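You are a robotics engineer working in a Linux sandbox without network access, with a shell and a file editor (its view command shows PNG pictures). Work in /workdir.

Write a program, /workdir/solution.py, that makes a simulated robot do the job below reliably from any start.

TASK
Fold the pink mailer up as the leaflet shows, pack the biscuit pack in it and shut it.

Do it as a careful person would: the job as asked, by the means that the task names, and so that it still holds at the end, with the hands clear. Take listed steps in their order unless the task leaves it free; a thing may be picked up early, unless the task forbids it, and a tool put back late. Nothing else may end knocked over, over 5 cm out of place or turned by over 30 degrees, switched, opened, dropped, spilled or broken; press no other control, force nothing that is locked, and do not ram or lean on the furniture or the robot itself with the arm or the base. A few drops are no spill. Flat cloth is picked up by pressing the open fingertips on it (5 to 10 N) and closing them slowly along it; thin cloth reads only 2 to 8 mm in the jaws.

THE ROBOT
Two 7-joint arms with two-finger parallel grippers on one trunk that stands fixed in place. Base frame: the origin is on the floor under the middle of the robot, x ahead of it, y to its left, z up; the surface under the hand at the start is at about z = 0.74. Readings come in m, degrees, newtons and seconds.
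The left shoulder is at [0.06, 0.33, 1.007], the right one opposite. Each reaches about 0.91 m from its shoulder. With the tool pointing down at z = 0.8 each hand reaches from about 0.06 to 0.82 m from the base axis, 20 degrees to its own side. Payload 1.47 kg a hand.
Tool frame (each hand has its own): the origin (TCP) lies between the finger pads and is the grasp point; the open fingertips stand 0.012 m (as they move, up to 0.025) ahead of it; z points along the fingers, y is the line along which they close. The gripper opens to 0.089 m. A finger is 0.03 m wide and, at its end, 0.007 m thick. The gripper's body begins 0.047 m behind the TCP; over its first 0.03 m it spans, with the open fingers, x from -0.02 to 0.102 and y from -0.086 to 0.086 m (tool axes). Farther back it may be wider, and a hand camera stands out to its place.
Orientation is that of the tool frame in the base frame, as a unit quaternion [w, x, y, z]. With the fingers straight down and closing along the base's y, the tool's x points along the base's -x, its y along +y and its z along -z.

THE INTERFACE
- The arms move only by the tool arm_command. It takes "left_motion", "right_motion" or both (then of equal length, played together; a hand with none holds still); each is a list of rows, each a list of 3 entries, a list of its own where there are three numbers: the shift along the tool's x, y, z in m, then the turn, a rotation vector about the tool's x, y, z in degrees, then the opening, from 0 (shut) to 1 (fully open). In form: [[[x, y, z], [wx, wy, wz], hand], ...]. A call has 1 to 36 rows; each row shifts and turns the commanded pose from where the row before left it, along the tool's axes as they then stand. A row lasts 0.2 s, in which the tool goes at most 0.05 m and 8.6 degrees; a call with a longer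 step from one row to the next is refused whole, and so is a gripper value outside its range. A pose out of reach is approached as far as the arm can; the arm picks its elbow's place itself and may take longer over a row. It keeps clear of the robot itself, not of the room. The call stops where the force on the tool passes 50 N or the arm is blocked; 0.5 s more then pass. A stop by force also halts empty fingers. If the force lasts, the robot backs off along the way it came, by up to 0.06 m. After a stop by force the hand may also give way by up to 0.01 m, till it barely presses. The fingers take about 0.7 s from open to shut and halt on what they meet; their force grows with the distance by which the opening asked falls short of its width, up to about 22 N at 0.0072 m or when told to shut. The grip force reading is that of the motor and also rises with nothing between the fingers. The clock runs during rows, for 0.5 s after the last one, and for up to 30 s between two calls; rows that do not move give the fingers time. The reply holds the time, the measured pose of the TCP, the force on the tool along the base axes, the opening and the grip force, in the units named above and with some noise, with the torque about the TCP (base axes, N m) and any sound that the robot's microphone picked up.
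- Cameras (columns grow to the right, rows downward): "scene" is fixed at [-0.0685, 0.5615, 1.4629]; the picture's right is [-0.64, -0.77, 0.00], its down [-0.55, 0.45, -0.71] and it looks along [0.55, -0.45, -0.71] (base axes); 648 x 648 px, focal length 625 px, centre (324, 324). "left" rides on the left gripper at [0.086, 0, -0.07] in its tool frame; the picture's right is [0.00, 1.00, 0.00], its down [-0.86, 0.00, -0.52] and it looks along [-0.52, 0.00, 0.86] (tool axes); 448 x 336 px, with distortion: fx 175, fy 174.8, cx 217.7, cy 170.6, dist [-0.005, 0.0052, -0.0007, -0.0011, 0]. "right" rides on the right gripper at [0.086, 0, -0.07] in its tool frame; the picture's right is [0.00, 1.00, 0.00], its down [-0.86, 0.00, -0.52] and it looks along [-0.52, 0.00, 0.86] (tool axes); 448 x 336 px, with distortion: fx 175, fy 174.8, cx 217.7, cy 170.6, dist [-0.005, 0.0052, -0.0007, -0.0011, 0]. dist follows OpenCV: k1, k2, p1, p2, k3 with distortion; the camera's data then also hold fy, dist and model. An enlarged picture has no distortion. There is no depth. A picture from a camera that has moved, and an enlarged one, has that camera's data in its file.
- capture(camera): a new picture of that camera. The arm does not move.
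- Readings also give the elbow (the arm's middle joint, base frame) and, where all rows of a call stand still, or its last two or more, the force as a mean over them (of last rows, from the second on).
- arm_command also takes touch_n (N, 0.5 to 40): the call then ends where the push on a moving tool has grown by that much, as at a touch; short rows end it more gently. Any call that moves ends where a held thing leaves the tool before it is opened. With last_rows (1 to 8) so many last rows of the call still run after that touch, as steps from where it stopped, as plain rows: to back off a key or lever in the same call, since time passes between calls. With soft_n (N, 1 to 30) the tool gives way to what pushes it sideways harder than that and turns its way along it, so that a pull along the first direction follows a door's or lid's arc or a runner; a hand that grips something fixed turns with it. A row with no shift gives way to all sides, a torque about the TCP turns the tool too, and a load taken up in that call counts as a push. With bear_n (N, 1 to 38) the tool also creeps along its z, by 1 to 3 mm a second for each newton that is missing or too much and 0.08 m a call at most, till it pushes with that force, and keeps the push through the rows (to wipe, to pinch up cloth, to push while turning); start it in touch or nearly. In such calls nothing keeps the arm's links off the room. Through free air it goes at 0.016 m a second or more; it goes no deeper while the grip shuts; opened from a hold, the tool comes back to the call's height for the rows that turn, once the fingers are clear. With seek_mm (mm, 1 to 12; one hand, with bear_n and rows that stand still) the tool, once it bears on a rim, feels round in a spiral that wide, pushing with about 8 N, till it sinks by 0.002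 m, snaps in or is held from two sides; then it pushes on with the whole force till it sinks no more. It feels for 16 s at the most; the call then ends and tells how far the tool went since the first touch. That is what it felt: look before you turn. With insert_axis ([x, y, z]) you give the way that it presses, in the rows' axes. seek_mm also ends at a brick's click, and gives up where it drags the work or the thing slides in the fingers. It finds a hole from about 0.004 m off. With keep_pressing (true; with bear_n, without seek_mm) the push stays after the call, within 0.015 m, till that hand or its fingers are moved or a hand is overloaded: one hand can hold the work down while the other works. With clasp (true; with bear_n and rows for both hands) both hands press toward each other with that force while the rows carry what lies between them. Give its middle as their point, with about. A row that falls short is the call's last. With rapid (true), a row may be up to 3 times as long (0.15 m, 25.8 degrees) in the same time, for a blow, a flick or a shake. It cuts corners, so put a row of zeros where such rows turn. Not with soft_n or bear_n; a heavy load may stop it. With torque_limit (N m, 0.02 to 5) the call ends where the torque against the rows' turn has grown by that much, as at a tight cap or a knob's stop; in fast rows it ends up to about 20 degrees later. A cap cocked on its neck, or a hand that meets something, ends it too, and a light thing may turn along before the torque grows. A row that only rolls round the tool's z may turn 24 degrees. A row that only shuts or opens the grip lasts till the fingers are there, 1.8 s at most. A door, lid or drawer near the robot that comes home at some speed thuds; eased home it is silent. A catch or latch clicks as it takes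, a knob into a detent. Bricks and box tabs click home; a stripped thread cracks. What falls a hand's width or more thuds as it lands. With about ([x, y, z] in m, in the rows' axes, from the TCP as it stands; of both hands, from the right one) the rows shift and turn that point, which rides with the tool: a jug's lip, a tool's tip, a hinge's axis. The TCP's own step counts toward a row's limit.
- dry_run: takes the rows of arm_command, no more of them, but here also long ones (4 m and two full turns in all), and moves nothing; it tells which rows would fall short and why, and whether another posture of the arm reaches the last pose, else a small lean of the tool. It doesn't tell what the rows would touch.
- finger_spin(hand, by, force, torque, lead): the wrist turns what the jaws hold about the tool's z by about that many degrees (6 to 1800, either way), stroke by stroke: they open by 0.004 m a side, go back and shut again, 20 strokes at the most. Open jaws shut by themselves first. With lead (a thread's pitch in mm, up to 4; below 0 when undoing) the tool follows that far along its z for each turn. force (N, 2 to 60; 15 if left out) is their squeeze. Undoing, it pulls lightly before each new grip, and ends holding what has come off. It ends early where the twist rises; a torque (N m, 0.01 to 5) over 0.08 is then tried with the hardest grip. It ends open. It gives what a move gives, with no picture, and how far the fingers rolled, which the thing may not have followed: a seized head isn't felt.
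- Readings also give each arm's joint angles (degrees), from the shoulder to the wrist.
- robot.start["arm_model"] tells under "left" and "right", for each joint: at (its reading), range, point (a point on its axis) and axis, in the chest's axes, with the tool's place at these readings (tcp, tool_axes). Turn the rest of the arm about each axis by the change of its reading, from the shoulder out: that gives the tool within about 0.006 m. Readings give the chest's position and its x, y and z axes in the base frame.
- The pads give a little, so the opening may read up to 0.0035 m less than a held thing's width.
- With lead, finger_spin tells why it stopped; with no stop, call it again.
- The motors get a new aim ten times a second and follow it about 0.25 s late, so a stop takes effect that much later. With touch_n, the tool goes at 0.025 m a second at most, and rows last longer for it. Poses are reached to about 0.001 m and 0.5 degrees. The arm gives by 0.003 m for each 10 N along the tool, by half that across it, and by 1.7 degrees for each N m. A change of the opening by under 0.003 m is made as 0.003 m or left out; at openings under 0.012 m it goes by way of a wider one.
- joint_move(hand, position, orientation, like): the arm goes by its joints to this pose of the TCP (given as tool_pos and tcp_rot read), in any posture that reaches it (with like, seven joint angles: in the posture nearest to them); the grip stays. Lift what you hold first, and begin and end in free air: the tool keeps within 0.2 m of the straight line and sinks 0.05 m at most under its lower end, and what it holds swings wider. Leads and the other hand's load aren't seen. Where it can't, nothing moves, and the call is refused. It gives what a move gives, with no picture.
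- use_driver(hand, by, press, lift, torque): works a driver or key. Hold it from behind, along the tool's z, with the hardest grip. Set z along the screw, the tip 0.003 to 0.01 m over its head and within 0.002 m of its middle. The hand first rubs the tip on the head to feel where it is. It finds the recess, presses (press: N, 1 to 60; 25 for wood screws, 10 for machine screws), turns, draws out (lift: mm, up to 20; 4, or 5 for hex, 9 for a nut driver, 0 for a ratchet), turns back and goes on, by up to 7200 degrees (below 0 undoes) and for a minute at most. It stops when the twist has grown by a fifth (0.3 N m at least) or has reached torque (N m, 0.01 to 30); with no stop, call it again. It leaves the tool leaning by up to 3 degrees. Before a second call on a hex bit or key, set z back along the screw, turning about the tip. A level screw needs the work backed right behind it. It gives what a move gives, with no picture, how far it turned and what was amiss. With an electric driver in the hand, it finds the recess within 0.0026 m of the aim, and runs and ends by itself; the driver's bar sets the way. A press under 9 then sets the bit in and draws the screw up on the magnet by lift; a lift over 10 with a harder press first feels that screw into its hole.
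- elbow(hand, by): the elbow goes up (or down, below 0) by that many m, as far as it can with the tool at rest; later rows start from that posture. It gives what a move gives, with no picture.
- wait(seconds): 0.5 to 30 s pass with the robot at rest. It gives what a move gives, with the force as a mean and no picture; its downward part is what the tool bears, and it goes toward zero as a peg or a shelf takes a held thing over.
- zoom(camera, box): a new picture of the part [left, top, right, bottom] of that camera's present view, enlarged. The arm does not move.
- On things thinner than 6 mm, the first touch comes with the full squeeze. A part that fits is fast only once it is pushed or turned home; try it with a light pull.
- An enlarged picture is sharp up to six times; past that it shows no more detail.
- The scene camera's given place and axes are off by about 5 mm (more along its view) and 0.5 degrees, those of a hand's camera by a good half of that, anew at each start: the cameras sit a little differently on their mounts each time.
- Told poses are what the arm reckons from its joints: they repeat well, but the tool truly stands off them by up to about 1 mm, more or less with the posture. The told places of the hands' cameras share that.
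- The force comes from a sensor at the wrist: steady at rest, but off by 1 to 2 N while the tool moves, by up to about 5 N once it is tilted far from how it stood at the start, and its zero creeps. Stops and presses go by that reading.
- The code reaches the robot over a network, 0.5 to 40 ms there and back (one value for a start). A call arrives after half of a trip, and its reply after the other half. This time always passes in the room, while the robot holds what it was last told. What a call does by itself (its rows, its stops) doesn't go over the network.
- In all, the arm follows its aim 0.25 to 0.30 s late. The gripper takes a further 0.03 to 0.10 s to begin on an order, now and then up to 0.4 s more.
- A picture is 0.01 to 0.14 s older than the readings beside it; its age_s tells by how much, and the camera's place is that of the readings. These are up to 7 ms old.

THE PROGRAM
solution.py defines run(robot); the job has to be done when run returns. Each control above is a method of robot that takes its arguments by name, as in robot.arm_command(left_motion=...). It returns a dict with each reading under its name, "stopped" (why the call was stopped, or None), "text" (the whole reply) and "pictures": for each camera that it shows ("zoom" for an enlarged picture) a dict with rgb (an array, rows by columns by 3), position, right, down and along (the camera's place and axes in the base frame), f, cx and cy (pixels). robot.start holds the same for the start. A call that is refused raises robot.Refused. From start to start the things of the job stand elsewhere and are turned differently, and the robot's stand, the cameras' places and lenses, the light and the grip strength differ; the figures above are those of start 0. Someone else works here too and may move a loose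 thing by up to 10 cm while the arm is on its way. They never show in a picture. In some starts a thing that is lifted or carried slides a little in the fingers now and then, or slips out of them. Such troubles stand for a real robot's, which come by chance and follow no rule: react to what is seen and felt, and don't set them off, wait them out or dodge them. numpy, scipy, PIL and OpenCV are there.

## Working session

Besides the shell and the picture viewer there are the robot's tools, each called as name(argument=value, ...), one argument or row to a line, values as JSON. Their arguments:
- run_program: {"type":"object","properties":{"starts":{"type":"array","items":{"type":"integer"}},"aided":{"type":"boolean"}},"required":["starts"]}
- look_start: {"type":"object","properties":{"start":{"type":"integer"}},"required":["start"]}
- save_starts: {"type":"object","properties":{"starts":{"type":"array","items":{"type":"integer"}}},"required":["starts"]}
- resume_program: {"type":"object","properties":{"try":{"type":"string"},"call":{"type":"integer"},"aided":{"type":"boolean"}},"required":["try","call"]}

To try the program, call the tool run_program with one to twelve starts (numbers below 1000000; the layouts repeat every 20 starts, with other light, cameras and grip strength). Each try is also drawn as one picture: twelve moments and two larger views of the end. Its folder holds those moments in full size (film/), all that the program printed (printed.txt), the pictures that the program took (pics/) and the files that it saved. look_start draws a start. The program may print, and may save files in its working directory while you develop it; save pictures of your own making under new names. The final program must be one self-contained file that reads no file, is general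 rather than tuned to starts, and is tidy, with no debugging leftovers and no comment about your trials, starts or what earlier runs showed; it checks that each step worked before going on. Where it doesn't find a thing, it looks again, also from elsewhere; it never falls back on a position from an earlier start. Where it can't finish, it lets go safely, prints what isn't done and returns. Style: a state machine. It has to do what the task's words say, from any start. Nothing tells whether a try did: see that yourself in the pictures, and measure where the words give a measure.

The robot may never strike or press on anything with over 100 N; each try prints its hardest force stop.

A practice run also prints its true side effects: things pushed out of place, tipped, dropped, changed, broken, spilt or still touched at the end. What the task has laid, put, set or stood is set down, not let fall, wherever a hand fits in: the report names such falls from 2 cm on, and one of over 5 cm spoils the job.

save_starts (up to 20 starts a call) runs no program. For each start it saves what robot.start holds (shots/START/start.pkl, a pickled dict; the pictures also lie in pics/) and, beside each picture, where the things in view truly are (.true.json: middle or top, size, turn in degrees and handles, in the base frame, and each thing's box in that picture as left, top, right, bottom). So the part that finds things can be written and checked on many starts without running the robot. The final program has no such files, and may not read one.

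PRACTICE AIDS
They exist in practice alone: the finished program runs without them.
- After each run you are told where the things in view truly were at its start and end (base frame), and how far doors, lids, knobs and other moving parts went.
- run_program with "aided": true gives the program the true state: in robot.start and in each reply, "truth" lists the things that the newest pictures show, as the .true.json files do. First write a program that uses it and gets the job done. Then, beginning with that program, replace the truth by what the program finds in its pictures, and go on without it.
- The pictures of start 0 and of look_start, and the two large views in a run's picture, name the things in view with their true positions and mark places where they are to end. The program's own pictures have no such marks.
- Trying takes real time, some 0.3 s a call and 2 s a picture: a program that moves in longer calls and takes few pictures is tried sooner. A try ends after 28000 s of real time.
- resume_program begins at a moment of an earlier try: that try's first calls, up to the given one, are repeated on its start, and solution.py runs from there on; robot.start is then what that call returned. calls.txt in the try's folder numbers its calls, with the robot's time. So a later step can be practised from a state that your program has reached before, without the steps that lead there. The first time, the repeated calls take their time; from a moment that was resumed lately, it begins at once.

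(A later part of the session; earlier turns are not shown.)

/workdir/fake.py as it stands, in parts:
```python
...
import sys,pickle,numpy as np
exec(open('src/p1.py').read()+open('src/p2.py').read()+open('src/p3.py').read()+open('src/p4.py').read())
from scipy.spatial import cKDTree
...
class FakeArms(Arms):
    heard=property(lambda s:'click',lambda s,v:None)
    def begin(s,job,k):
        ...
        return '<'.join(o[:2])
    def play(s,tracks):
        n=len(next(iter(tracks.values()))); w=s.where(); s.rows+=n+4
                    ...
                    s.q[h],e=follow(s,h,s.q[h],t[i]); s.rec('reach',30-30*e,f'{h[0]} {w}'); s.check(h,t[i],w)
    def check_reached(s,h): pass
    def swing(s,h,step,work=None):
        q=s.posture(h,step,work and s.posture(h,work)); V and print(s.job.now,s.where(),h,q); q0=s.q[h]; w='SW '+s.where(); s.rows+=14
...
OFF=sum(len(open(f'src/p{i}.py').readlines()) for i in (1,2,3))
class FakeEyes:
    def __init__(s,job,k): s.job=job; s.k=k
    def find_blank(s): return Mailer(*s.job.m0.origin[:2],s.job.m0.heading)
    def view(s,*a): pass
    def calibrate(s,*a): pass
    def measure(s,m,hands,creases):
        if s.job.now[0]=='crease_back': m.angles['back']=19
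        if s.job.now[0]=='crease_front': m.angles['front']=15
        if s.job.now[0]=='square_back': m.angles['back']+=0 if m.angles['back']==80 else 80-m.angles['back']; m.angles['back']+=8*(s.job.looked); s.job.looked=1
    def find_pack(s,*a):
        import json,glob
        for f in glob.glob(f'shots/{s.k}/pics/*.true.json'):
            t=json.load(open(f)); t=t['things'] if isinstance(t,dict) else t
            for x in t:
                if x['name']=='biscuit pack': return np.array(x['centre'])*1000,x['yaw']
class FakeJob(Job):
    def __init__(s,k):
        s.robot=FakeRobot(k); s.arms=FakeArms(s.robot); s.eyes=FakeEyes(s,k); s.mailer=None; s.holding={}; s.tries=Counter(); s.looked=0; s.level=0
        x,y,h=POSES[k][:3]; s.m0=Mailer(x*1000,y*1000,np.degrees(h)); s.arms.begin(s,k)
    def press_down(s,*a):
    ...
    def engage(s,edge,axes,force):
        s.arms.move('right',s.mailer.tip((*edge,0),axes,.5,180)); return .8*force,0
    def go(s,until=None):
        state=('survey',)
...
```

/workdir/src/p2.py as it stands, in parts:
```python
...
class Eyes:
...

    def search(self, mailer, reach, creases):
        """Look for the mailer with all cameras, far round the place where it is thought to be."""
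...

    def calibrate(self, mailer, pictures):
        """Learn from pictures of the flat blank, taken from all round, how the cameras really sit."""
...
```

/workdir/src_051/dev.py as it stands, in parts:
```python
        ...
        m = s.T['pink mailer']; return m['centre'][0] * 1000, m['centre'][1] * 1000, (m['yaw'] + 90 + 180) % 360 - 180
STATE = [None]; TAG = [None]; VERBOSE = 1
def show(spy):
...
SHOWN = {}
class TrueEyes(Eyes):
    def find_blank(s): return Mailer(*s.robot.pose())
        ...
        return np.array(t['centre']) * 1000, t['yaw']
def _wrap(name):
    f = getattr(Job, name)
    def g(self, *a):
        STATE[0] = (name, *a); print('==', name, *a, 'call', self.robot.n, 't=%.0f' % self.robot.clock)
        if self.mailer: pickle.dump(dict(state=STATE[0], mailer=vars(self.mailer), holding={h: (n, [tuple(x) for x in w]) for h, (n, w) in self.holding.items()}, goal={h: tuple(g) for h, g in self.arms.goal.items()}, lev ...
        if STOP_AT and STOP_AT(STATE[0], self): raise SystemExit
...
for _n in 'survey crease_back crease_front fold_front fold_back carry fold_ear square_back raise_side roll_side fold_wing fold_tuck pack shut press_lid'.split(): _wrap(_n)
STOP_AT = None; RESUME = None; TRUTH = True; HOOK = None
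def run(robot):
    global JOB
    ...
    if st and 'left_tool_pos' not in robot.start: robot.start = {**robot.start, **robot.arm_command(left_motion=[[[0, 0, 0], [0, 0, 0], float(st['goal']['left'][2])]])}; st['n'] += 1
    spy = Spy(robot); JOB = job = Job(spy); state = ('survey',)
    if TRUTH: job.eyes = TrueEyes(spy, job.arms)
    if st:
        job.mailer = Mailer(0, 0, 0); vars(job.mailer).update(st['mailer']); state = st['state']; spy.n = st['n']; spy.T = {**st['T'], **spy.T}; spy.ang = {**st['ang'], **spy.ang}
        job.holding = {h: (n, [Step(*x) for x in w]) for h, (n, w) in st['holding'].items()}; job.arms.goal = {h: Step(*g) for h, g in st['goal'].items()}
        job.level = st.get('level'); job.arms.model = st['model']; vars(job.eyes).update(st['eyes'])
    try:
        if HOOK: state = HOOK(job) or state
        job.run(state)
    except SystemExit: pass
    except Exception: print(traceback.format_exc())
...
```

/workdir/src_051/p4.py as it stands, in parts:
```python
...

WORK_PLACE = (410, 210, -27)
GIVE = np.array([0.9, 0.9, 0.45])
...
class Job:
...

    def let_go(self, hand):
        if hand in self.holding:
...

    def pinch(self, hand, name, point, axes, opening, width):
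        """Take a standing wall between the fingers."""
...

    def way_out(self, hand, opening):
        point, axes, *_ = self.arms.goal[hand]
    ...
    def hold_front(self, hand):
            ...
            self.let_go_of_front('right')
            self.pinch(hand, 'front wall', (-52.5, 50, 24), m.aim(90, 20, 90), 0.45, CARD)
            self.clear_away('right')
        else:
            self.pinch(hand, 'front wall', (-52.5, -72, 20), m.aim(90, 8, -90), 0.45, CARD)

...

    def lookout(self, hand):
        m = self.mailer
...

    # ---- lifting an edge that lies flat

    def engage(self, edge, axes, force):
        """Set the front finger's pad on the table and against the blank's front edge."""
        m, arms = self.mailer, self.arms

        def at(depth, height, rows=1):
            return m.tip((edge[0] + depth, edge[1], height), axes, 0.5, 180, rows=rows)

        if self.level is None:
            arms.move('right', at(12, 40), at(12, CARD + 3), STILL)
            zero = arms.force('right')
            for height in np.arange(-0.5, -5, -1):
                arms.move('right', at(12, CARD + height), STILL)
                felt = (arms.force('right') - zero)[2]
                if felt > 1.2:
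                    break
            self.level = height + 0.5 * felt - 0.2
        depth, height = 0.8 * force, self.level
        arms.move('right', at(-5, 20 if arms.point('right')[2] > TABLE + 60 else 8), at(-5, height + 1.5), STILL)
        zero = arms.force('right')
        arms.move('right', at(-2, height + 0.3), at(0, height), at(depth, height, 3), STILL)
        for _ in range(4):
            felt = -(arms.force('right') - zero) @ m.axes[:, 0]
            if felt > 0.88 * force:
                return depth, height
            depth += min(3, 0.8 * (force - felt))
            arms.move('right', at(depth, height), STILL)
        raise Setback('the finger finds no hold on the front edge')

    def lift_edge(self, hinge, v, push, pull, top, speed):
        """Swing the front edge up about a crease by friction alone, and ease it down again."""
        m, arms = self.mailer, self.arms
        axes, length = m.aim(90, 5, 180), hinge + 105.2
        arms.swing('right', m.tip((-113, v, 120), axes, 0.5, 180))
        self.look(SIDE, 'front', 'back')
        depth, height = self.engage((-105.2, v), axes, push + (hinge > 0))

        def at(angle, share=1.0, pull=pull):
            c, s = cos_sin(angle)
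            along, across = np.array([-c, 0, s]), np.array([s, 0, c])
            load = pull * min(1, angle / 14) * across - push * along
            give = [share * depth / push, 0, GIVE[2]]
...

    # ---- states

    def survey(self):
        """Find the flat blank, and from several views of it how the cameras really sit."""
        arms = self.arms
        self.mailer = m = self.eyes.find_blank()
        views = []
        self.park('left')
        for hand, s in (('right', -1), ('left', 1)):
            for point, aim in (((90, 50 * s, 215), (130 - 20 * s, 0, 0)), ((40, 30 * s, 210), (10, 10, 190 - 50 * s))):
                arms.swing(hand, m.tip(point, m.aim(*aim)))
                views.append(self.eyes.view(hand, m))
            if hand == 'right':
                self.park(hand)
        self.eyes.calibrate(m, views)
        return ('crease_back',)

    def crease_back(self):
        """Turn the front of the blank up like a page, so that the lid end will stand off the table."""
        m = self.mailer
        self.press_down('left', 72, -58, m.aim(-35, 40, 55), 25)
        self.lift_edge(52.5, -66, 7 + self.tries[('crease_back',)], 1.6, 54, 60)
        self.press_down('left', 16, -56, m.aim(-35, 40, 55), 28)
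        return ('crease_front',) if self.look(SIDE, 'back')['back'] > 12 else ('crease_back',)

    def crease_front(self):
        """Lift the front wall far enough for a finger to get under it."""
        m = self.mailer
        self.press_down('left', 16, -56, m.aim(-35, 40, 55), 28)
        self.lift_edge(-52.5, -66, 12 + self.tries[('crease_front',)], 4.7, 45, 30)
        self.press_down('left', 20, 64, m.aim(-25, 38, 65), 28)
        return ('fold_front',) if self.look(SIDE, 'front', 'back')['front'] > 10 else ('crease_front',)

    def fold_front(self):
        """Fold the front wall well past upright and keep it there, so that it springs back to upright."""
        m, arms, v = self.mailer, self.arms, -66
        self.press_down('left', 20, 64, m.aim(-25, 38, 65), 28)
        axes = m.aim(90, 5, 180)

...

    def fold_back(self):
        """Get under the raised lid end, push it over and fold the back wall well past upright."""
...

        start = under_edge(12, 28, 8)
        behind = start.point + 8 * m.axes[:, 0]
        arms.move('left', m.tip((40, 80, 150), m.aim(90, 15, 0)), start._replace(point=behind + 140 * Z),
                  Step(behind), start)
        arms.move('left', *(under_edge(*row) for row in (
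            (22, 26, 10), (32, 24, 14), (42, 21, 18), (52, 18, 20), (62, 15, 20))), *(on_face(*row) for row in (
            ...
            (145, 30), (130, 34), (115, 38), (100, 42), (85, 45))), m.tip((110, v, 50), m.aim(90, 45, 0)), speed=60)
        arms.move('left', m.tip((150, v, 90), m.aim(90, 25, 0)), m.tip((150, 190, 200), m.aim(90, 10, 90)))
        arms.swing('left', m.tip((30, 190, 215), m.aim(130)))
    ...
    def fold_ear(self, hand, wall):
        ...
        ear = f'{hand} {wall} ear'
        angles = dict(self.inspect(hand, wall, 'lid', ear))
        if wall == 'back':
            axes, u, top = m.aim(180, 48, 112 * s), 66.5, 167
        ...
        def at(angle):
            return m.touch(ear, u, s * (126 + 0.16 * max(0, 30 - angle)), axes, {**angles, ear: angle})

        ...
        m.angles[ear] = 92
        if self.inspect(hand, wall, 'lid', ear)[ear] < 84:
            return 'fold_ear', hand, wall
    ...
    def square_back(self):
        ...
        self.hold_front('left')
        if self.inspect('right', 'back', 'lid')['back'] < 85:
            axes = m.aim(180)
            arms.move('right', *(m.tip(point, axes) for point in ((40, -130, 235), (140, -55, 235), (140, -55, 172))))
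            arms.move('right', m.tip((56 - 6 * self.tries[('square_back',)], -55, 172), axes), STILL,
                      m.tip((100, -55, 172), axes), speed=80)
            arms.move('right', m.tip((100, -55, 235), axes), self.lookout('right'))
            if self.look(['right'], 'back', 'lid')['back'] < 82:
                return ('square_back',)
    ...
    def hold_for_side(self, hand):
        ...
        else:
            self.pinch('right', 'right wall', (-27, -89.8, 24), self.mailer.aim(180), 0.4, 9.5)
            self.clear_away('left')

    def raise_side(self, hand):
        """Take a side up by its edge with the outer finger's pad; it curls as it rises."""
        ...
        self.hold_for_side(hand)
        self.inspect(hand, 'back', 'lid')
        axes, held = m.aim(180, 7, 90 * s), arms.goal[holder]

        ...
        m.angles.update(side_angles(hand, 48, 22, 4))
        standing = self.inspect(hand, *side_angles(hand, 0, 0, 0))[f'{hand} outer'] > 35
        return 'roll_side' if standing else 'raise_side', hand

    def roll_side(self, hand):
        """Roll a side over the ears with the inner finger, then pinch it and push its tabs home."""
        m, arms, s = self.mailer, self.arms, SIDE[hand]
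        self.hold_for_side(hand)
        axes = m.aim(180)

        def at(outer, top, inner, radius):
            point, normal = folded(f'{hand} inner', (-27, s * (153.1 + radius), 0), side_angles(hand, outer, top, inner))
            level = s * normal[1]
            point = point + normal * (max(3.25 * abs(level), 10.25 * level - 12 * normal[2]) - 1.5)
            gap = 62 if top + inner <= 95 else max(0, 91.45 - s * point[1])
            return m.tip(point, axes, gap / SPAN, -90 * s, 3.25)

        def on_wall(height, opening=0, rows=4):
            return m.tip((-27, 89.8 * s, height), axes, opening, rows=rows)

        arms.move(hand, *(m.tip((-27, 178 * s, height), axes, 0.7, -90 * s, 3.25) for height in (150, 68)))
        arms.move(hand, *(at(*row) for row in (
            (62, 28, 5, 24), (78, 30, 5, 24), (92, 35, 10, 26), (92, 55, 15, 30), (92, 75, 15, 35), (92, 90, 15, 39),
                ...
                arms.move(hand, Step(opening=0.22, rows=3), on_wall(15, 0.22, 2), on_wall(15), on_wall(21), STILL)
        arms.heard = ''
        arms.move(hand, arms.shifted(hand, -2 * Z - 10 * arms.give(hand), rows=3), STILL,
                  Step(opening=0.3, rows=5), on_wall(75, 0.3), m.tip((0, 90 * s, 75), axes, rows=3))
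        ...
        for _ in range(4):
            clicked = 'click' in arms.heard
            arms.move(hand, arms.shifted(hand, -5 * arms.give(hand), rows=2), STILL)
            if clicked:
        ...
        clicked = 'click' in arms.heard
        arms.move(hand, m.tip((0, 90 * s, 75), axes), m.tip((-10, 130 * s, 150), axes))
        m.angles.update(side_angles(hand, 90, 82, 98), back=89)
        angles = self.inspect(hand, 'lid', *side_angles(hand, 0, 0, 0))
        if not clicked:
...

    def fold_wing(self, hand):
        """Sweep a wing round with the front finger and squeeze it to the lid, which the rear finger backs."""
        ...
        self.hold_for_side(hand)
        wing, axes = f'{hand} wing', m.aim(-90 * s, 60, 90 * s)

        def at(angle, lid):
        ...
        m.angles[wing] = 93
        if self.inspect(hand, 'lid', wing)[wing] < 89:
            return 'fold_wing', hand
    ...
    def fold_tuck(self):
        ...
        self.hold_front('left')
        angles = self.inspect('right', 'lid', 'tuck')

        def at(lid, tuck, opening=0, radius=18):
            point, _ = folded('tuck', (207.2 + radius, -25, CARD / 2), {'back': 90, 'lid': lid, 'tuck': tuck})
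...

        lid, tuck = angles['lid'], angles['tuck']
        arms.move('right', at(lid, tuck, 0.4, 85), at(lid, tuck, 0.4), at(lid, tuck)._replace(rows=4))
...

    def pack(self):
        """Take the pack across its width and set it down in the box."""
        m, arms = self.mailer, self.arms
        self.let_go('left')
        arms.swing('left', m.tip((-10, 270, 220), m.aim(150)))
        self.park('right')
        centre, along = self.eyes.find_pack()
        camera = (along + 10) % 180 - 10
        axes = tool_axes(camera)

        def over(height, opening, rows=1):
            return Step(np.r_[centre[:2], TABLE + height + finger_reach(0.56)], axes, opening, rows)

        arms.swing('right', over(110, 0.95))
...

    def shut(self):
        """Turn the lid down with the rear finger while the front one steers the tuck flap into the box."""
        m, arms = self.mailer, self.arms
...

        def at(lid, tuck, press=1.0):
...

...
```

```bash
cd /workdir && python - <<'E'
s=open('src/p4.py').read()
def sub(old,new,cnt=1):
    global s
    assert s.count(old)==cnt,(old,s.count(old))
    s=s.replace(old,new)
def cut(a,b,new):
    global s
    i=s.index(a); j=s.index(b,i); s=s[:i]+new+s[j:]

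cut("WORK_PLACE =","    def let_go(self",'''SEARCH_MIDDLE = (380, 130, 0)
WORK_PLACE = (410, 210, -27)
POSTS = [{'left': ((400, 470, 1000), 140), 'right': ((400, -150, 1020), 130)},
         {'left': ((330, 330, 1070), 150), 'right': ((340, -110, 1050), 185)},
         {'left': ((480, 430, 1050), 90), 'right': ((470, -40, 1060), 100)}]
GIVE = np.array([0.9, 0.9, 0.45])
PACK_LENGTH, PACK_WIDTH = 130, 50
TRIES = 6


class Job:
    """The state machine. A state does one step, checks it and returns the state to go on with."""

    def __init__(self, robot):
        self.robot = robot
        self.arms = Arms(robot)
        self.eyes = Eyes(robot, self.arms)
        self.mailer = Mailer(*SEARCH_MIDDLE)
        self.loose = set()
        self.holding = {}
        self.level = self.pickup = None
        self.tries = Counter()

    def run(self, state=('survey',), lost=True):
        while state:
            name = ' '.join(state).replace('_', ' ')
            self.tries[state] += 1
            if self.tries[state] > TRIES:
                print(f'Not done: the step "{name}" and all after it, up to shutting the packed mailer.')
                break
            try:
                if lost:
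                    self.find_mailer()
                lost = False
                state = getattr(self, state[0])(*state[1:])
            except (Setback, self.robot.Refused) as trouble:
                print(f'Setback in "{name}": {trouble}')
                self.back_off()
                lost = True
        else:
            print('The mailer is folded, packed and shut.')
        self.back_off()

    # ---- places and holds

    def park(self, hand, post=POSTS[0]):
        point, camera = post[hand]
        self.arms.swing(hand, Step(np.array(point, float), tool_axes(camera), 0))

    def back_off(self):
        """Let go, draw both hands back along their fingers and take them well clear."""
        arms = self.arms
        for hand in sorted(SIDE, key=lambda hand: hand in self.holding):
            try:
                if arms.loaded and hand == 'right':
                    self.return_pack()
                self.let_go(hand)
                point, axes, opening, _ = arms.goal[hand]
                if point[2] < TABLE + 230:
                    if arms.width(hand) > 1.5 and opening < 0.05:
                        arms.move(hand, Step(opening=min(1, (arms.width(hand) + 15) / SPAN), rows=3))
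                    point = point - axes[:, 2] * 60
                    arms.move(hand, Step(point), Step(np.r_[point[:2], max(point[2], TABLE + 240)]), speed=120)
                self.park(hand)
            except (Setback, self.robot.Refused) as trouble:
                print(f'The {hand} hand could not get clear: {trouble}')

''')
cut("    def pinch(","    def way_out",'''    def pinch(self, hand, name, point, aim, opening, width):
        """Take a standing wall between the fingers, unless they have it already."""
        m, arms = self.mailer, self.arms

        def has_it():
            return abs(arms.width(hand) - width) < 0.6 * width

        def at(back, opening, rows=1):
            step = m.tip(point, m.aim(*aim), opening, rows=rows)
            return step._replace(point=step.point - back * step.axes[:, 2])

        if self.holding.get(hand, [None])[0] == name and has_it():
            return
        self.let_go(hand)
        above = at(105, opening)
        arms.swing(hand, above._replace(point=above.point + m.axes @ [-35, 70 * SIDE[hand], 50]), at(0, opening))
        if not self.holding:
            arms.move(hand, above)
            self.look(SIDE)
        arms.move(hand, at(105, opening), at(0, opening), at(0, 0, 4), STILL)
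        self.holding[hand] = name, self.way_out(hand, opening)
        if not has_it():
            raise Setback(f'the {name} is not between the fingers')

''')
sub("(-52.5, 50, 24), m.aim(90, 20, 90), 0.45","(-52.5, 50, 24), (90, 20, 90), 0.45")
sub("(-52.5, -72, 20), m.aim(90, 8, -90), 0.45, CARD","(-52.5, -72, 20), (90, 8, -90), 0.45, CARD")
sub("(-27, -89.8, 24), self.mailer.aim(180), 0.4","(-27, -89.8, 24), (180,), 0.4")
cut("    def lookout(","    # ---- lifting an edge",'''    # ---- looks

    def lookout(self, hand):
        m = self.mailer
        return m.tip((10, 160 * SIDE[hand], 215), m.aim(160 if hand == 'left' else 180))

    def look(self, hands, *creases):
        """Measure the mailer anew. A crease whose panels are not seen gives an angle that passes no test."""
        self.loose.update(creases)
        return self.eyes.measure(self.mailer, hands, creases)

    def take_lookout(self, hand):
        step = self.lookout(hand)
        if np.linalg.norm(self.arms.goal[hand].point - step.point) > 10:
            self.arms.swing(hand, step)

    def inspect(self, hand, *creases):
        """Look at the mailer from above the hand's own side of it."""
        self.take_lookout(hand)
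        return self.look([hand], *creases)

    def find_mailer(self):
        """Search for the mailer from where the hands are, then from other posts."""
        if self.eyes.search(self.mailer, self.loose):
            return
        for post in POSTS[::-1]:
            for hand in SIDE:
                self.park(hand, post)
            if self.eyes.search(self.mailer, self.loose):
                return self.back_off()
        raise Setback('the mailer is not in sight')

    def find_pack(self):
        """Search for the pack from beside the mailer, then from other posts."""
        self.take_lookout('right')
        for post in [None, *POSTS]:
            if post:
                self.park('right', post)
            for camera in CAMERAS:
                pack = self.eyes.find_pack(camera)
                if pack:
                    return pack
        raise Setback('the pack is not in sight')

''')
cut("    def engage(","    # ---- states",'''    def engage(self, edge, axes, force):
        """Set the front finger's pad against the blank's front edge; tells how far past it the hand aims."""
        m, arms = self.mailer, self.arms

        def at(depth, height, rows=1):
            return m.tip(edge + [depth, 0, height], axes, 0.5, 180, rows=rows)

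        if self.level is None:
            arms.move('right', at(12, 40), at(12, CARD + 3), STILL)
            zero = arms.force('right')
            for height in np.arange(-0.5, -5, -1):
                arms.move('right', at(12, CARD + height), STILL)
                felt = (arms.force('right') - zero)[2]
                if felt > 1.2:
                    break
            self.level = height + 0.5 * felt - 0.2
        depth, height = 0.8 * force, self.level
        arms.move('right', at(-5, 20 if arms.point('right')[2] > TABLE + 60 else 8), at(-5, height + 1.5), STILL)
        zero = arms.force('right')
        arms.move('right', at(-2, height + 0.3), at(0, height), at(depth, height, 3), STILL)
        for _ in range(4):
            felt = -(arms.force('right') - zero) @ m.axes[:, 0]
            if felt > 0.88 * force:
                return depth
            depth += min(3, 0.8 * (force - felt))
            arms.move('right', at(depth, height), STILL)
        raise Setback('the finger finds no hold on the front edge')

    def lift_edge(self, crease, v, push, pull, top, speed):
        """Swing the front edge up about a crease by friction alone, and ease it down again."""
        m, arms = self.mailer, self.arms
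        hinge = PANELS[crease].hinge[0]
        length, aim = hinge + 105.2, (90, 7, 180)
        arms.swing('right', m.tip((-113, v, 120), m.aim(*aim), 0.5, 180))
        self.look(SIDE, 'front', 'back')
        axes, start = m.aim(*aim), m.angles[crease] * (m.angles[crease] > 3)
        sink = min(3, length * cos_sin(start)[1])

        def edge(angle):
            c, s = cos_sin(angle)
            return np.array([hinge - length * c, v, length * s - sink])

        def at(angle, share=1.0, pull=pull):
            c, s = cos_sin(angle)
            load = pull * min(1, (angle - start) / 14) * np.array([s, 0, c]) + push * np.array([c, 0, -s])
            return m.tip(edge(angle) + self.level * Z + load * [share * depth / push, 0, GIVE[2]], axes, 0.5, 180)

        depth = self.engage(edge(start), axes, push + (hinge > 0))
        arms.move('right', *map(at, np.arange(start + 3, top + 1, 3)), STILL, speed=speed)
        arms.move('right', *(at(angle, 0.8, min(pull, 2)) for angle in range(top - 9, 19, -7)), speed=2 * speed)
        off = arms.goal['right'].point - 25 * m.axes[:, 0]
        arms.move('right', Step(off), m.tip((-113, v, 120), axes, 0.5, 180))

    # ---- handling the pack

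    def pack_corners(self, pack):
        corners = np.array([(1, 1, 0), (1, -1, 0), (-1, 1, 0), (-1, -1, 0)]) * [PACK_LENGTH / 2, PACK_WIDTH / 2, 0]
        return self.mailer.from_base(pack.centre + corners @ turn(Z, pack.along).T)

    def lies_right(self, pack):
        """Whether the pack is in the box and leaves room for the wings and the tuck flap."""
        u, v, _ = self.pack_corners(pack).T
        return u.min() > -43 and u.max() < 56 and abs(v).max() < 80

    def pick_pack(self, pack):
        """Take the pack across its width, looking at it again on the way down."""
        arms = self.arms
        camera = (pack.along + 10) % 180 - 10
        boxed = np.all(abs(self.pack_corners(pack).mean(0)[:2]) < [50, 50])
        floor, wide = (TABLE + CARD, 0.7) if boxed else (TABLE, 0.95)

        def over(height, opening=wide, rows=1):
            axes = tool_axes(camera + (pack.along - camera + 90) % 180 - 90)
            return Step(np.r_[pack.centre[:2], floor + height + finger_reach(0.56)], axes, opening, rows)

        arms.swing('right', over(110))
        for _ in range(2):
            pack = self.eyes.find_pack('right', floor, pack.centre)
            if not pack:
                raise Setback('the pack is no longer where it was')
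            arms.move('right', over(60), STILL)
        if arms.feel('right', over(8), 25):
            raise Setback('a finger has met something beside the pack')
        arms.move('right', over(8, 0, 4), STILL)
        if abs(arms.width('right') - PACK_WIDTH) > 7:
            raise Setback('the pack is not between the fingers')
        self.pickup, arms.loaded = arms.goal['right'], True
        arms.move('right', over(78 if boxed else 26, 0), STILL, speed=100)
        return boxed

    def place_pack(self, boxed):
        """Carry the pack low to the box, over its wall, and set it down on the base."""
        m, arms = self.mailer, self.arms

        def at(u, v, height, opening=0, rows=1):
            return m.tip((u, v, height), m.aim(90), 0.56)._replace(opening=opening, rows=rows)

        if not boxed:
            arms.move('right', at(-30, -240, 28), STILL, speed=150)
            self.look(['left'], 'lid', 'tuck')
            arms.move('right', at(-30, -185, 80), at(-30, -60, 80), speed=150)
        arms.move('right', at(-22, 0, 80), STILL, speed=150)
        pack = self.eyes.find_pack('right', TABLE + 72, arms.point('right'))
        if abs(arms.width('right') - PACK_WIDTH) > 7:
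            raise Setback('the pack has slipped')
        v = -np.clip(m.from_base(pack.centre)[1], -30, 30) if pack else 0
        arms.move('right', at(-8, v, 70), STILL, speed=80)
        arms.feel('right', at(-4, v, 9.5), 15)
        if arms.point('right')[2] > at(-4, v, 35).point[2]:
            raise Setback('the pack does not go into the box')
        arms.loaded = False
        arms.move('right', Step(opening=0.68, rows=4), STILL, at(-4, v, 55, 0.68), at(-30, v, 90, 0.68),
                  at(-40, -150, 150, 0.68))

    def return_pack(self):
        """Set a pack that is still in the hand down where it was taken."""
        arms, spot = self.arms, self.pickup
        arms.loaded = False
        if arms.width('right') > PACK_WIDTH / 2:
            high = spot.point + 75 * Z
            arms.move('right', Step(np.r_[arms.goal['right'].point[:2], high[2]]), Step(high, spot.axes), speed=150)
            arms.feel('right', spot, 15)
            arms.move('right', Step(opening=0.7, rows=4), STILL)

''')
cut("    def survey(","    def fold_front(",'''    def survey(self):
        """Learn from several views of the flat blank how the cameras really sit."""
        m, arms = self.mailer, self.arms
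        self.park('left')
        views = []
        for hand, s in (('right', -1), ('left', 1)):
            for point, aim in (((90, 50 * s, 215), (130 - 20 * s, 0, 0)), ((40, 30 * s, 210), (10, 10, 190 - 50 * s))):
                arms.swing(hand, m.tip(point, m.aim(*aim)))
                views.append(self.eyes.view(hand, m.corners()))
            if hand == 'right':
                self.park(hand)
                views.append(self.eyes.view('scene', m.corners()))
        self.eyes.calibrate(m, views)
        return ('crease_back',)

    def crease_back(self):
        """Turn the front of the blank up like a page, so that the lid end will stand off the table."""
        m = self.mailer
        if m.angles['back'] < 13:
            self.press_down('left', 72, -58, m.aim(-35, 40, 55), 25)
            self.lift_edge('back', -66, 7 + min(3, self.tries[('crease_back',)]), 1.6, 54, 60)
        self.press_down('left', 16, -56, m.aim(-35, 40, 55), 28)
        self.watch_edge()
        return ('crease_front',) if self.look(SIDE, 'front', 'back')['back'] >= 13 else ('crease_back',)

    def crease_front(self):
        """Lift the front wall far enough for a finger to get under it."""
        m = self.mailer
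        if m.angles['front'] < 11:
            self.press_down('left', 16, -56, m.aim(-35, 40, 55), 28)
            self.lift_edge('front', -66, 12 + min(3, self.tries[('crease_front',)]), 4.7, 45, 30)
        self.press_down('left', 20, 64, m.aim(-25, 38, 65), 28)
        self.watch_edge()
        return ('fold_front',) if self.look(SIDE, 'front', 'back')['front'] >= 11 else ('crease_front',)

''')
open('src/p4.py','w').write(s)
E
grep -n "def fold_front" -A 22 src/p4.py | head -5
```

```text
353:    def fold_front(self):
354-        """Fold the front wall well past upright and keep it there, so that it springs back to upright."""
355-        m, arms, v = self.mailer, self.arms, -66
356-        self.press_down('left', 20, 64, m.aim(-25, 38, 65), 28)
357-        axes = m.aim(90, 5, 180)
```

```bash
cd /workdir && python - <<'E'
s=open('src/p4.py').read()
def sub(old,new,cnt=1):
    global s
    assert s.count(old)==cnt,(old,s.count(old))
    s=s.replace(old,new)
def cut(a,b,new):
    global s
    i=s.index(a); j=s.index(b,i); s=s[:i]+new+s[j:]
cut("    def take_lookout(","    def find_mailer(",'''    def go(self, hand, step):
        if np.linalg.norm(self.arms.goal[hand].point - step.point) > 10:
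            self.arms.swing(hand, step)

    def inspect(self, hand, *creases):
        """Look at the mailer from above the hand's own side of it."""
        self.go(hand, self.lookout(hand))
        return self.look([hand], *creases)

    def inspect_from_both_sides(self, *creases):
        for hand in SIDE:
            self.go(hand, self.lookout(hand))
        return self.look(SIDE, *creases)

    def inspect_front(self):
        """Look at the blank with both hands, the right one from above the front edge."""
        self.go('right', self.over_edge())
        return self.look(SIDE, 'front', 'back')

    def over_edge(self):
        return self.mailer.tip((-113, GRIP, 120), self.mailer.aim(90, 7, 180), 0.5, 180)

''')
sub("self.take_lookout('right')","self.go('right', self.lookout('right'))")
sub("GIVE = np","GRIP = -66\nGIVE = np")
sub("def lift_edge(self, crease, v, push","def lift_edge(self, crease, push")
sub('''        length, aim = hinge + 105.2, (90, 7, 180)
        arms.swing('right', m.tip((-113, v, 120), m.aim(*aim), 0.5, 180))
        self.look(SIDE, 'front', 'back')
        axes, start = m.aim(*aim), m.angles[crease] * (m.angles[crease] > 3)
''','''        length = hinge + 105.2
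        self.inspect_front()
        axes, start = self.over_edge().axes, m.angles[crease] * (m.angles[crease] > 3)
''')
sub("hinge - length * c, v, length","hinge - length * c, GRIP, length")
sub("arms.move('right', Step(off), m.tip((-113, v, 120), axes, 0.5, 180))","arms.move('right', Step(off), self.over_edge())")
sub("self.lift_edge('back', -66, ","self.lift_edge('back', "); sub("self.lift_edge('front', -66, ","self.lift_edge('front', ")
sub("        self.watch_edge()\n","",2)
sub("self.look(SIDE, 'front', 'back')['back'] >= 13","self.inspect_front()['back'] >= 13")
sub("self.look(SIDE, 'front', 'back')['front'] >= 11","self.inspect_front()['front'] >= 11")
cut("    def fold_front(","    def fold_back(",'''    def fold_front(self):
        """Fold the front wall well past upright and keep it there, so that it springs back to upright."""
        m, arms = self.mailer, self.arms
        if self.press_down('left', 20, 64, m.aim(-25, 38, 65), 28):
            self.inspect_front()
        axes = m.aim(90, 5, 180)

        def at(angle):
            point, normal = folded('front', (-105.2 + 13 * (angle >= 85), GRIP, 0), {'front': angle})
            point = point - 13 * Z * (angle < 85) - 4 * GIVE * normal
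            return m.tip(np.maximum(point, [-np.inf, -np.inf, 2]), axes, 0.5, 180)

        arms.move('right', *(m.tip((-115, GRIP, height), axes, 0.5, 180) for height in (60, 3)))
        arms.move('right', *map(at, (15, 22, 30, 40, 50, 60, 75, 90, 105, 120, 135, 145, 155)), STILL, speed=60)
        arms.wait(8)
        arms.move('right', *map(at, (140, 120, 100, 80, 60)), speed=60)
        arms.move('right', m.tip((-80, GRIP, 90), axes, 0.5, 180), m.tip((-100, GRIP, 150), axes, 0.5, 180))
        m.angles.update({'front': 86, 'left front ear': -10, 'right front ear': -10})
        return ('fold_back',) if self.look(SIDE, 'front', 'back')['front'] > 78 else ('fold_front',)

''')
sub('''        if self.press_down('left', 20, 64, m.aim(-25, 38, 65), 28):
            self.inspect_front()
''','''        self.press_down('left', 20, 64, m.aim(-25, 38, 65), 28)
        self.go('right', self.over_edge())
''')
sub('''        start = under_edge(12, 28, 8)
        behind = start.point + 8 * m.axes[:, 0]
        arms.move('left', m.tip((40, 80, 150), m.aim(90, 15, 0)), start._replace(point=behind + 140 * Z),
                  Step(behind), start)
''','''        start, beside = under_edge(12, 28, 8), m.tip((150, 190, 200), m.aim(90, 10, 90))
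        behind = start.point + 8 * m.axes[:, 0]
        if m.angles['back'] < 28:
            arms.move('left', m.tip((40, 80, 150), m.aim(90, 15, 0)))
        else:
            arms.swing('left', beside)
            arms.move('left', m.tip((240, 150, 170), start.axes))
        arms.move('left', start._replace(point=behind + 140 * Z), Step(behind), start)
''')
sub("m.aim(90, 25, 0)), m.tip((150, 190, 200), m.aim(90, 10, 90)))","m.aim(90, 25, 0)), beside)")
# ears
sub("        angles = dict(self.inspect(hand, wall, 'lid', ear))\n","        self.inspect(hand, wall, 'lid', ear)\n")
sub("axes, {**angles, ear: angle})","axes, {**m.angles, ear: angle})")
sub("if self.inspect(hand, wall, 'lid', ear)[ear] < 84:","if not self.inspect(hand, wall, 'lid', ear)[ear] > 84:")
sub("if self.inspect('right', 'back', 'lid')['back'] < 85:","if not self.inspect('right', 'back', 'lid')['back'] > 85:")
sub("if self.look(['right'], 'back', 'lid')['back'] < 82:","if not self.look(['right'], 'back', 'lid')['back'] > 82:")
# sides
sub('''        self.inspect(hand, 'back', 'lid')
        axes, held =''','''        arms.clicks = 0
        if self.side_stands(hand):
            return 'roll_side', hand
        axes, held =''')
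sub('''        standing = self.inspect(hand, *side_angles(hand, 0, 0, 0))[f'{hand} outer'] > 35
        return 'roll_side' if standing else 'raise_side', hand
''','''        return 'roll_side' if self.side_stands(hand) else 'raise_side', hand
''')
sub('''    def raise_side(self''','''    def side_stands(self, hand):
        return self.inspect(hand, *side_angles(hand, 0, 0, 0))[f'{hand} outer'] > 35

    def raise_side(self''')
cut("    def roll_side(","        axes = m.aim(180)\n\n        def at(outer, top, inner, radius)",'''    def roll_side(self, hand):
        """Roll a side over the ears till both of its tabs have clicked into their slots."""
        m, arms = self.mailer, self.arms
        self.hold_for_side(hand)
        if arms.clicks < 2:
            self.roll_and_press(hand)
        if arms.clicks < 2:
            return 'roll_side' if self.side_stands(hand) else 'raise_side', hand
        m.angles.update(side_angles(hand, 90, 82, 98), back=89)
        self.loose -= {*side_angles(hand, 0, 0, 0), f'{hand} front ear', f'{hand} back ear'}
        if not self.inspect(hand, 'lid', f'{hand} outer')[f'{hand} outer'] > 84:
            return 'raise_side', hand
        return ('raise_side', 'left') if hand == 'right' else ('fold_wing', 'left')

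    def roll_and_press(self, hand):
        """Roll a side in with the inner finger, then pinch it and push its tabs home."""
        m, arms, s = self.mailer, self.arms, SIDE[hand]
''')
sub("        arms.heard = ''\n","")
sub('''            clicked = 'click' in arms.heard
            arms.move(hand, arms.shifted''','''            clicked = arms.clicks >= 2
            arms.move(hand, arms.shifted''')
cut("        clicked = 'click' in arms.heard\n","    def fold_wing(",'''        arms.move(hand, m.tip((0, 90 * s, 75), axes), m.tip((-10, 130 * s, 150), axes))

''')
sub('''        wing, axes = f'{hand} wing', m.aim(-90 * s, 60, 90 * s)
''','''        wing = f'{hand} wing'
        self.inspect(hand, 'lid', wing)
        axes = m.aim(-90 * s, 60, 90 * s)
''')
sub("if self.inspect(hand, 'lid', wing)[wing] < 89:","if not self.inspect(hand, 'lid', wing)[wing] > 89:")
sub('''        angles = self.inspect('right', 'lid', 'tuck')

        def at(lid, tuck, opening=0''','''        self.inspect('right', 'lid', 'tuck')

        def at(lid, tuck, opening=0''')
sub("lid, tuck = angles['lid'], angles['tuck']","lid, tuck = m.angles['lid'], m.angles['tuck']")
cut("    def pack(self)","    def shut(",'''    def pack(self):
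        """Bring the pack into the box, and see that it lies flat and clear of the flaps' way."""
        m, arms = self.mailer, self.arms
        self.let_go('left')
        arms.swing('left', m.tip((-10, 270, 220), m.aim(150)))
        pack = self.find_pack()
        if not self.lies_right(pack):
            self.place_pack(self.pick_pack(pack))
        self.inspect('right', 'lid', 'tuck')
        pack = self.eyes.find_pack('right', TABLE + CARD, m.origin)
        return ('shut',) if pack and self.lies_right(pack) else ('pack',)

''')
sub('''        self.inspect('left', 'lid', 'tuck')
        angles = self.inspect('right', 'lid', 'tuck')
        start = angles['lid'], angles['tuck']
''','''        self.inspect_from_both_sides('lid', 'tuck')
        start = m.angles['lid'], m.angles['tuck']
''')
sub("        m.angles.update(lid=90, tuck=90)\n        return self.after_shutting()","        return self.after_shutting()")
cut("    def after_shutting(","def run(robot)",'''    def after_shutting(self):
        """Only a lid whose flap sticks in the box stays down; any other springs half open."""
        m = self.mailer
        self.arms.wait(2)
        m.angles.update(lid=90, tuck=90)
        if self.inspect_from_both_sides('lid', 'tuck')['lid'] > 88:
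            return None
        return ('press_lid',) if m.angles['lid'] > 66 else ('shut',)


''')
open('src/p4.py','w').write(s.rstrip('\n')+'\n')

s=open('src/p2.py').read()
cut("    def search(self","    def calibrate(",'''    def search(self, mailer, creases):
        """Look for the mailer with all cameras, near its last place and then far round it."""
        pictures = [self.view(camera) for camera in CAMERAS]
        for reach in (24, 240):
            fit = Fit(pictures, mailer, self.seats)
            fit.slide(reach, 60, 12, 6)
            fit.refine(leeway(15, (), 1), (8, 6, 4))
            fit.sweep(creases, 3)
            if fit.holds():
                fit.tell(mailer)
                return True
        return False

''')
open('src/p2.py','w').write(s)

s=open('src/dev.py').read()
cut("class TrueEyes","def _wrap",'''LASTFIT = [None]
_holds = Fit.holds
def _h(self): LASTFIT[0] = self; return _holds(self)
Fit.holds = _h
class LogEyes(Eyes):
    def err(s, m, creases=(), got=None):
        r = s.robot; f = LASTFIT[0]; ev = '%.0f/%.0f' % tuple(f.evidence().sum((1, 2))) if f else ''
        if 'pink mailer' not in r.T: return '%.0f %.0f %.0f %s ' % (*m.origin[:2], m.heading, ev) + ' '.join('%s=%.0f%s' % (ab(c), m.angles[c], '?' * bool(got and np.isnan(got[c]))) for c in creases)
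        x, y, h = r.pose(); e = np.r_[-m.from_base(np.array([x, y, TABLE]))[:2], m.heading - h]
        return '%.0f %.0f %.0f e%s %s ' % (x, y, h, e, ev) + ' '.join('%s=%.0f%+.0f%s' % (ab(c), r.ang.get(c, 0), m.angles[c] - r.ang.get(c, 0), '?' * bool(got and np.isnan(got[c]))) for c in creases)
    def search(s, m, creases):
        ok = Eyes.search(s, m, creases); print('  search', ok, s.robot.n, s.err(m, sorted(creases))); return ok
    def calibrate(s, m, views):
        Eyes.calibrate(s, m, views); print('  calib', s.err(m))
    def measure(s, m, hands, creases):
        TAG[0] = (s.robot.n, tuple(creases))
        try: got = Eyes.measure(s, m, hands, creases)
        except Setback: print('  BAD look', s.robot.n, s.err(m, creases)); raise
        finally: TAG[0] = None
        print('  look', s.robot.n, s.err(m, creases, got)); return got
    def find_pack(s, camera, floor=TABLE, near=None):
        p = Eyes.find_pack(s, camera, floor, near); t = s.robot.T.get('biscuit pack'); o = ''
        if t: o = 'true %s %.0f' % (np.array(t['centre']) * 1000, t['yaw']) + (' e%s %.0f' % (p.centre[:2] - np.array(t['centre'][:2]) * 1000, (p.along - t['yaw'] + 90) % 180 - 90) if p else '')
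        print('  pack', s.robot.n, camera, p and '%s %.0f %.2f' % (JOB.mailer.from_base(p.centre)[:2], p.along, p.likeness), o); return p
''')
sub("level=self.level, n=","level=self.level, loose=self.loose, clicks=self.arms.clicks, n=")
sub("    if TRUTH: job.eyes = TrueEyes(spy, job.arms)\n","    job.eyes = LogEyes.__new__(LogEyes); job.eyes.__init__(spy, job.arms) if 'pictures' in spy.start and not st else vars(job.eyes).update(robot=spy, arms=job.arms)\n")
sub("job.level = st.get('level');","job.level = st.get('level'); job.loose = st.get('loose', set()); job.arms.clicks = st.get('clicks', 0);")
sub("        job.run(state)\n","        job.run(state, lost=not st)\n")
sub("    spy = Spy(robot); JOB","    if st: robot.start = {**robot.start, 'pictures': {}}\n    spy = Spy(robot); JOB")
sub("VERBOSE = 1","VERBOSE = 0")
sub("STOP_AT = None; RESUME = None; TRUTH = True; HOOK = None","STOP_AT = None; RESUME = None; HOOK = None")
open('src/dev.py','w').write(s)

s=open('fake.py').read()
sub("    heard=property(lambda s:'click',lambda s,v:None)","    clicks=property(lambda s:2*(s.job.now in s.job.rolled or s.job.rolled.add(s.job.now) or 0) if hasattr(s,'job') else 0,lambda s,v:None)")
sub("    def play(s,tracks):","    def play(s,tracks,**k):")
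cut("class FakeEyes","class FakeJob",'''class FakeEyes:
    def __init__(s,job,k): s.job=job; s.k=k
    def view(s,*a): pass
    def calibrate(s,*a): pass
    def measure(s,m,hands,creases):
        j=s.job; j.looks[j.now]+=1; n=j.looks[j.now]
        if j.now[0]=='crease_back' and n>1: m.angles['back']=19
        if j.now[0]=='crease_front' and n>1: m.angles['front']=15
        if j.now[0]=='square_back': m.angles['back']=80 if n==1 else 88
        return dict(m.angles)
    def find_pack(s,camera,floor=TABLE,near=None):
        import json,glob
        m=s.job.mailer
        if floor!=TABLE: return Pack(m.origin,m.heading+90,1)
        for f in glob.glob(f'shots/{s.k}/pics/*.true.json'):
            t=json.load(open(f)); t=t['things'] if isinstance(t,dict) else t
            for x in t:
                if x['name']=='biscuit pack': return Pack(np.array(x['centre'])*1000,x['yaw'],1)
''')
sub("s.mailer=None; s.holding={}; s.tries=Counter(); s.looked=0; s.level=0","s.holding={}; s.tries=Counter(); s.looks=Counter(); s.level=0; s.loose=set(); s.rolled=set()")
sub("s.m0=Mailer(x*1000,y*1000,np.degrees(h));","s.m0=Mailer(x*1000,y*1000,np.degrees(h)); s.mailer=Mailer(x*1000,y*1000,np.degrees(h));")
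sub("s.arms.move('right',s.mailer.tip((*edge,0),axes,.5,180)); return .8*force,0","s.arms.move('right',s.mailer.tip(edge,axes,.5,180)); return .8*force")
sub("    def check_reached(s,h): pass","    def check_reached(s,h): pass\n    def point(s,h): return s.goal[h].point if hasattr(s,'job') else Arms.point(s,h)")
open('fake.py','w').write(s)
E
./B && export OMP_NUM_THREADS=1 && time python -c "
from fake import *
report(range(20))"
```

```text
multiprocessing.pool.RemoteTraceback: 
"""
Traceback (most recent call last):
  File "/workdir/fake.py", line 153, in _go
    def _go(k,until): return FakeJob(k).go(until)
                             ~~~~~~~~~~~~~^^^^^^^
  File "/workdir/fake.py", line 144, in go
    state=getattr(s,state[0])(*state[1:])
  File "<string>", line 1093, in crease_back
  File "<string>", line 981, in lift_edge
  File "<string>", line 917, in inspect_front
TypeError: FakeJob.go() takes from 1 to 2 positional arguments but 3 were given
"""

The above exception was the direct cause of the following exception:

Traceback (most recent call last):
  File "<string>", line 3, in <module>
    report(range(20))
    ~~~~~~^^^^^^^^^^^
  File "/workdir/fake.py", line 148, in report
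    with Pool(2) as p: logs=p.starmap(_go,[(k,until) for k in starts])
                            ~~~~~~~~~^^^^^^^^^^^^^^^^^^^^^^^^^^^^^^^^^
TypeError: FakeJob.go() takes from 1 to 2 positional arguments but 3 were given

real	0m7.180s
user	0m12.050s
sys	0m0.141s
```

```bash
cd /workdir && sed -i 's/def go(s,until=None)/def go_all(s,until=None)/; s/FakeJob(k).go(until)/FakeJob(k).go_all(until)/' fake.py && python - <<'E'
s=open('/workdir/fake.py').read()
s=s.replace("clicks=property(lambda s:2*(s.job.now in s.job.rolled or s.job.rolled.add(s.job.now) or 0) if hasattr(s,'job') else 0,lambda s,v:None)","clicks=property(lambda s:2*(s.job.now in s.job.rolled or s.job.rolled.add(s.job.now) or 0),lambda s,v:None)")
open('/workdir/fake.py','w').write(s)
E
export OMP_NUM_THREADS=1 && time python -c "
from fake import *
report(range(20))" 2>&1 | tail -30
```

```text
survey | wall 7 s7 r SW survey:337 0.1 | also 13:25
crease_back | table 21 s0 l press_down:92<press_down:-607 | also 1:21 2:21 3:21 4:21 5:21
crease_front | arms 28 s0 l.knuckle/r.knuckle lift_edge:252<crease_front:359 | also 3:28 19:28 12:28 2:28 13:28
crease_front | table 24 s0 l press_down:92<press_down:-607 | also 1:24 2:24 3:24 4:24 5:24
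carry | swing 14 s12 r.finger/right wing SW pinch:116<hold_front:136 0.4 | also 13:20 19:20 0:20 2:21 3:22
fold_ear left back | leaflet 4 s18 l fold_ear:451 | also 
fold_ear right back | wall 26 s13 r SW fold_ear:450 1.0 | also 
raise_side right | arms 22 s0 l.box/r.knuckle raise_side:517 | also 1:22 2:22 3:22 4:22 5:22
raise_side left | arms 26 s0 l.knuckle/r.body raise_side:517 | also 1:26 2:26 3:26 4:26 5:26
fold_wing left | leaflet -0 s18 l fold_wing:587 | also 
fold_tuck | arms 33 s6 l.arm3/r.cam SW go:160<inspect:164 0.1 | also 18:33 10:33 17:33 12:33 4:33
pack | leaflet 3 s2 r pick_pack:285<pack:624 | also 
shut | arms 32 s15 l.box/r.knuckle shut:651 | also 17:32 16:32 7:32 2:32 10:32
shut | wall 28 s13 r shut:654 | also 
real	2m22.090s
user	4m17.362s
sys	0m0.103s
```

```bash
cd /workdir && ./B && mkdir -p src_053 && cp src/*.py src_053/
```

```text
(no output)
```

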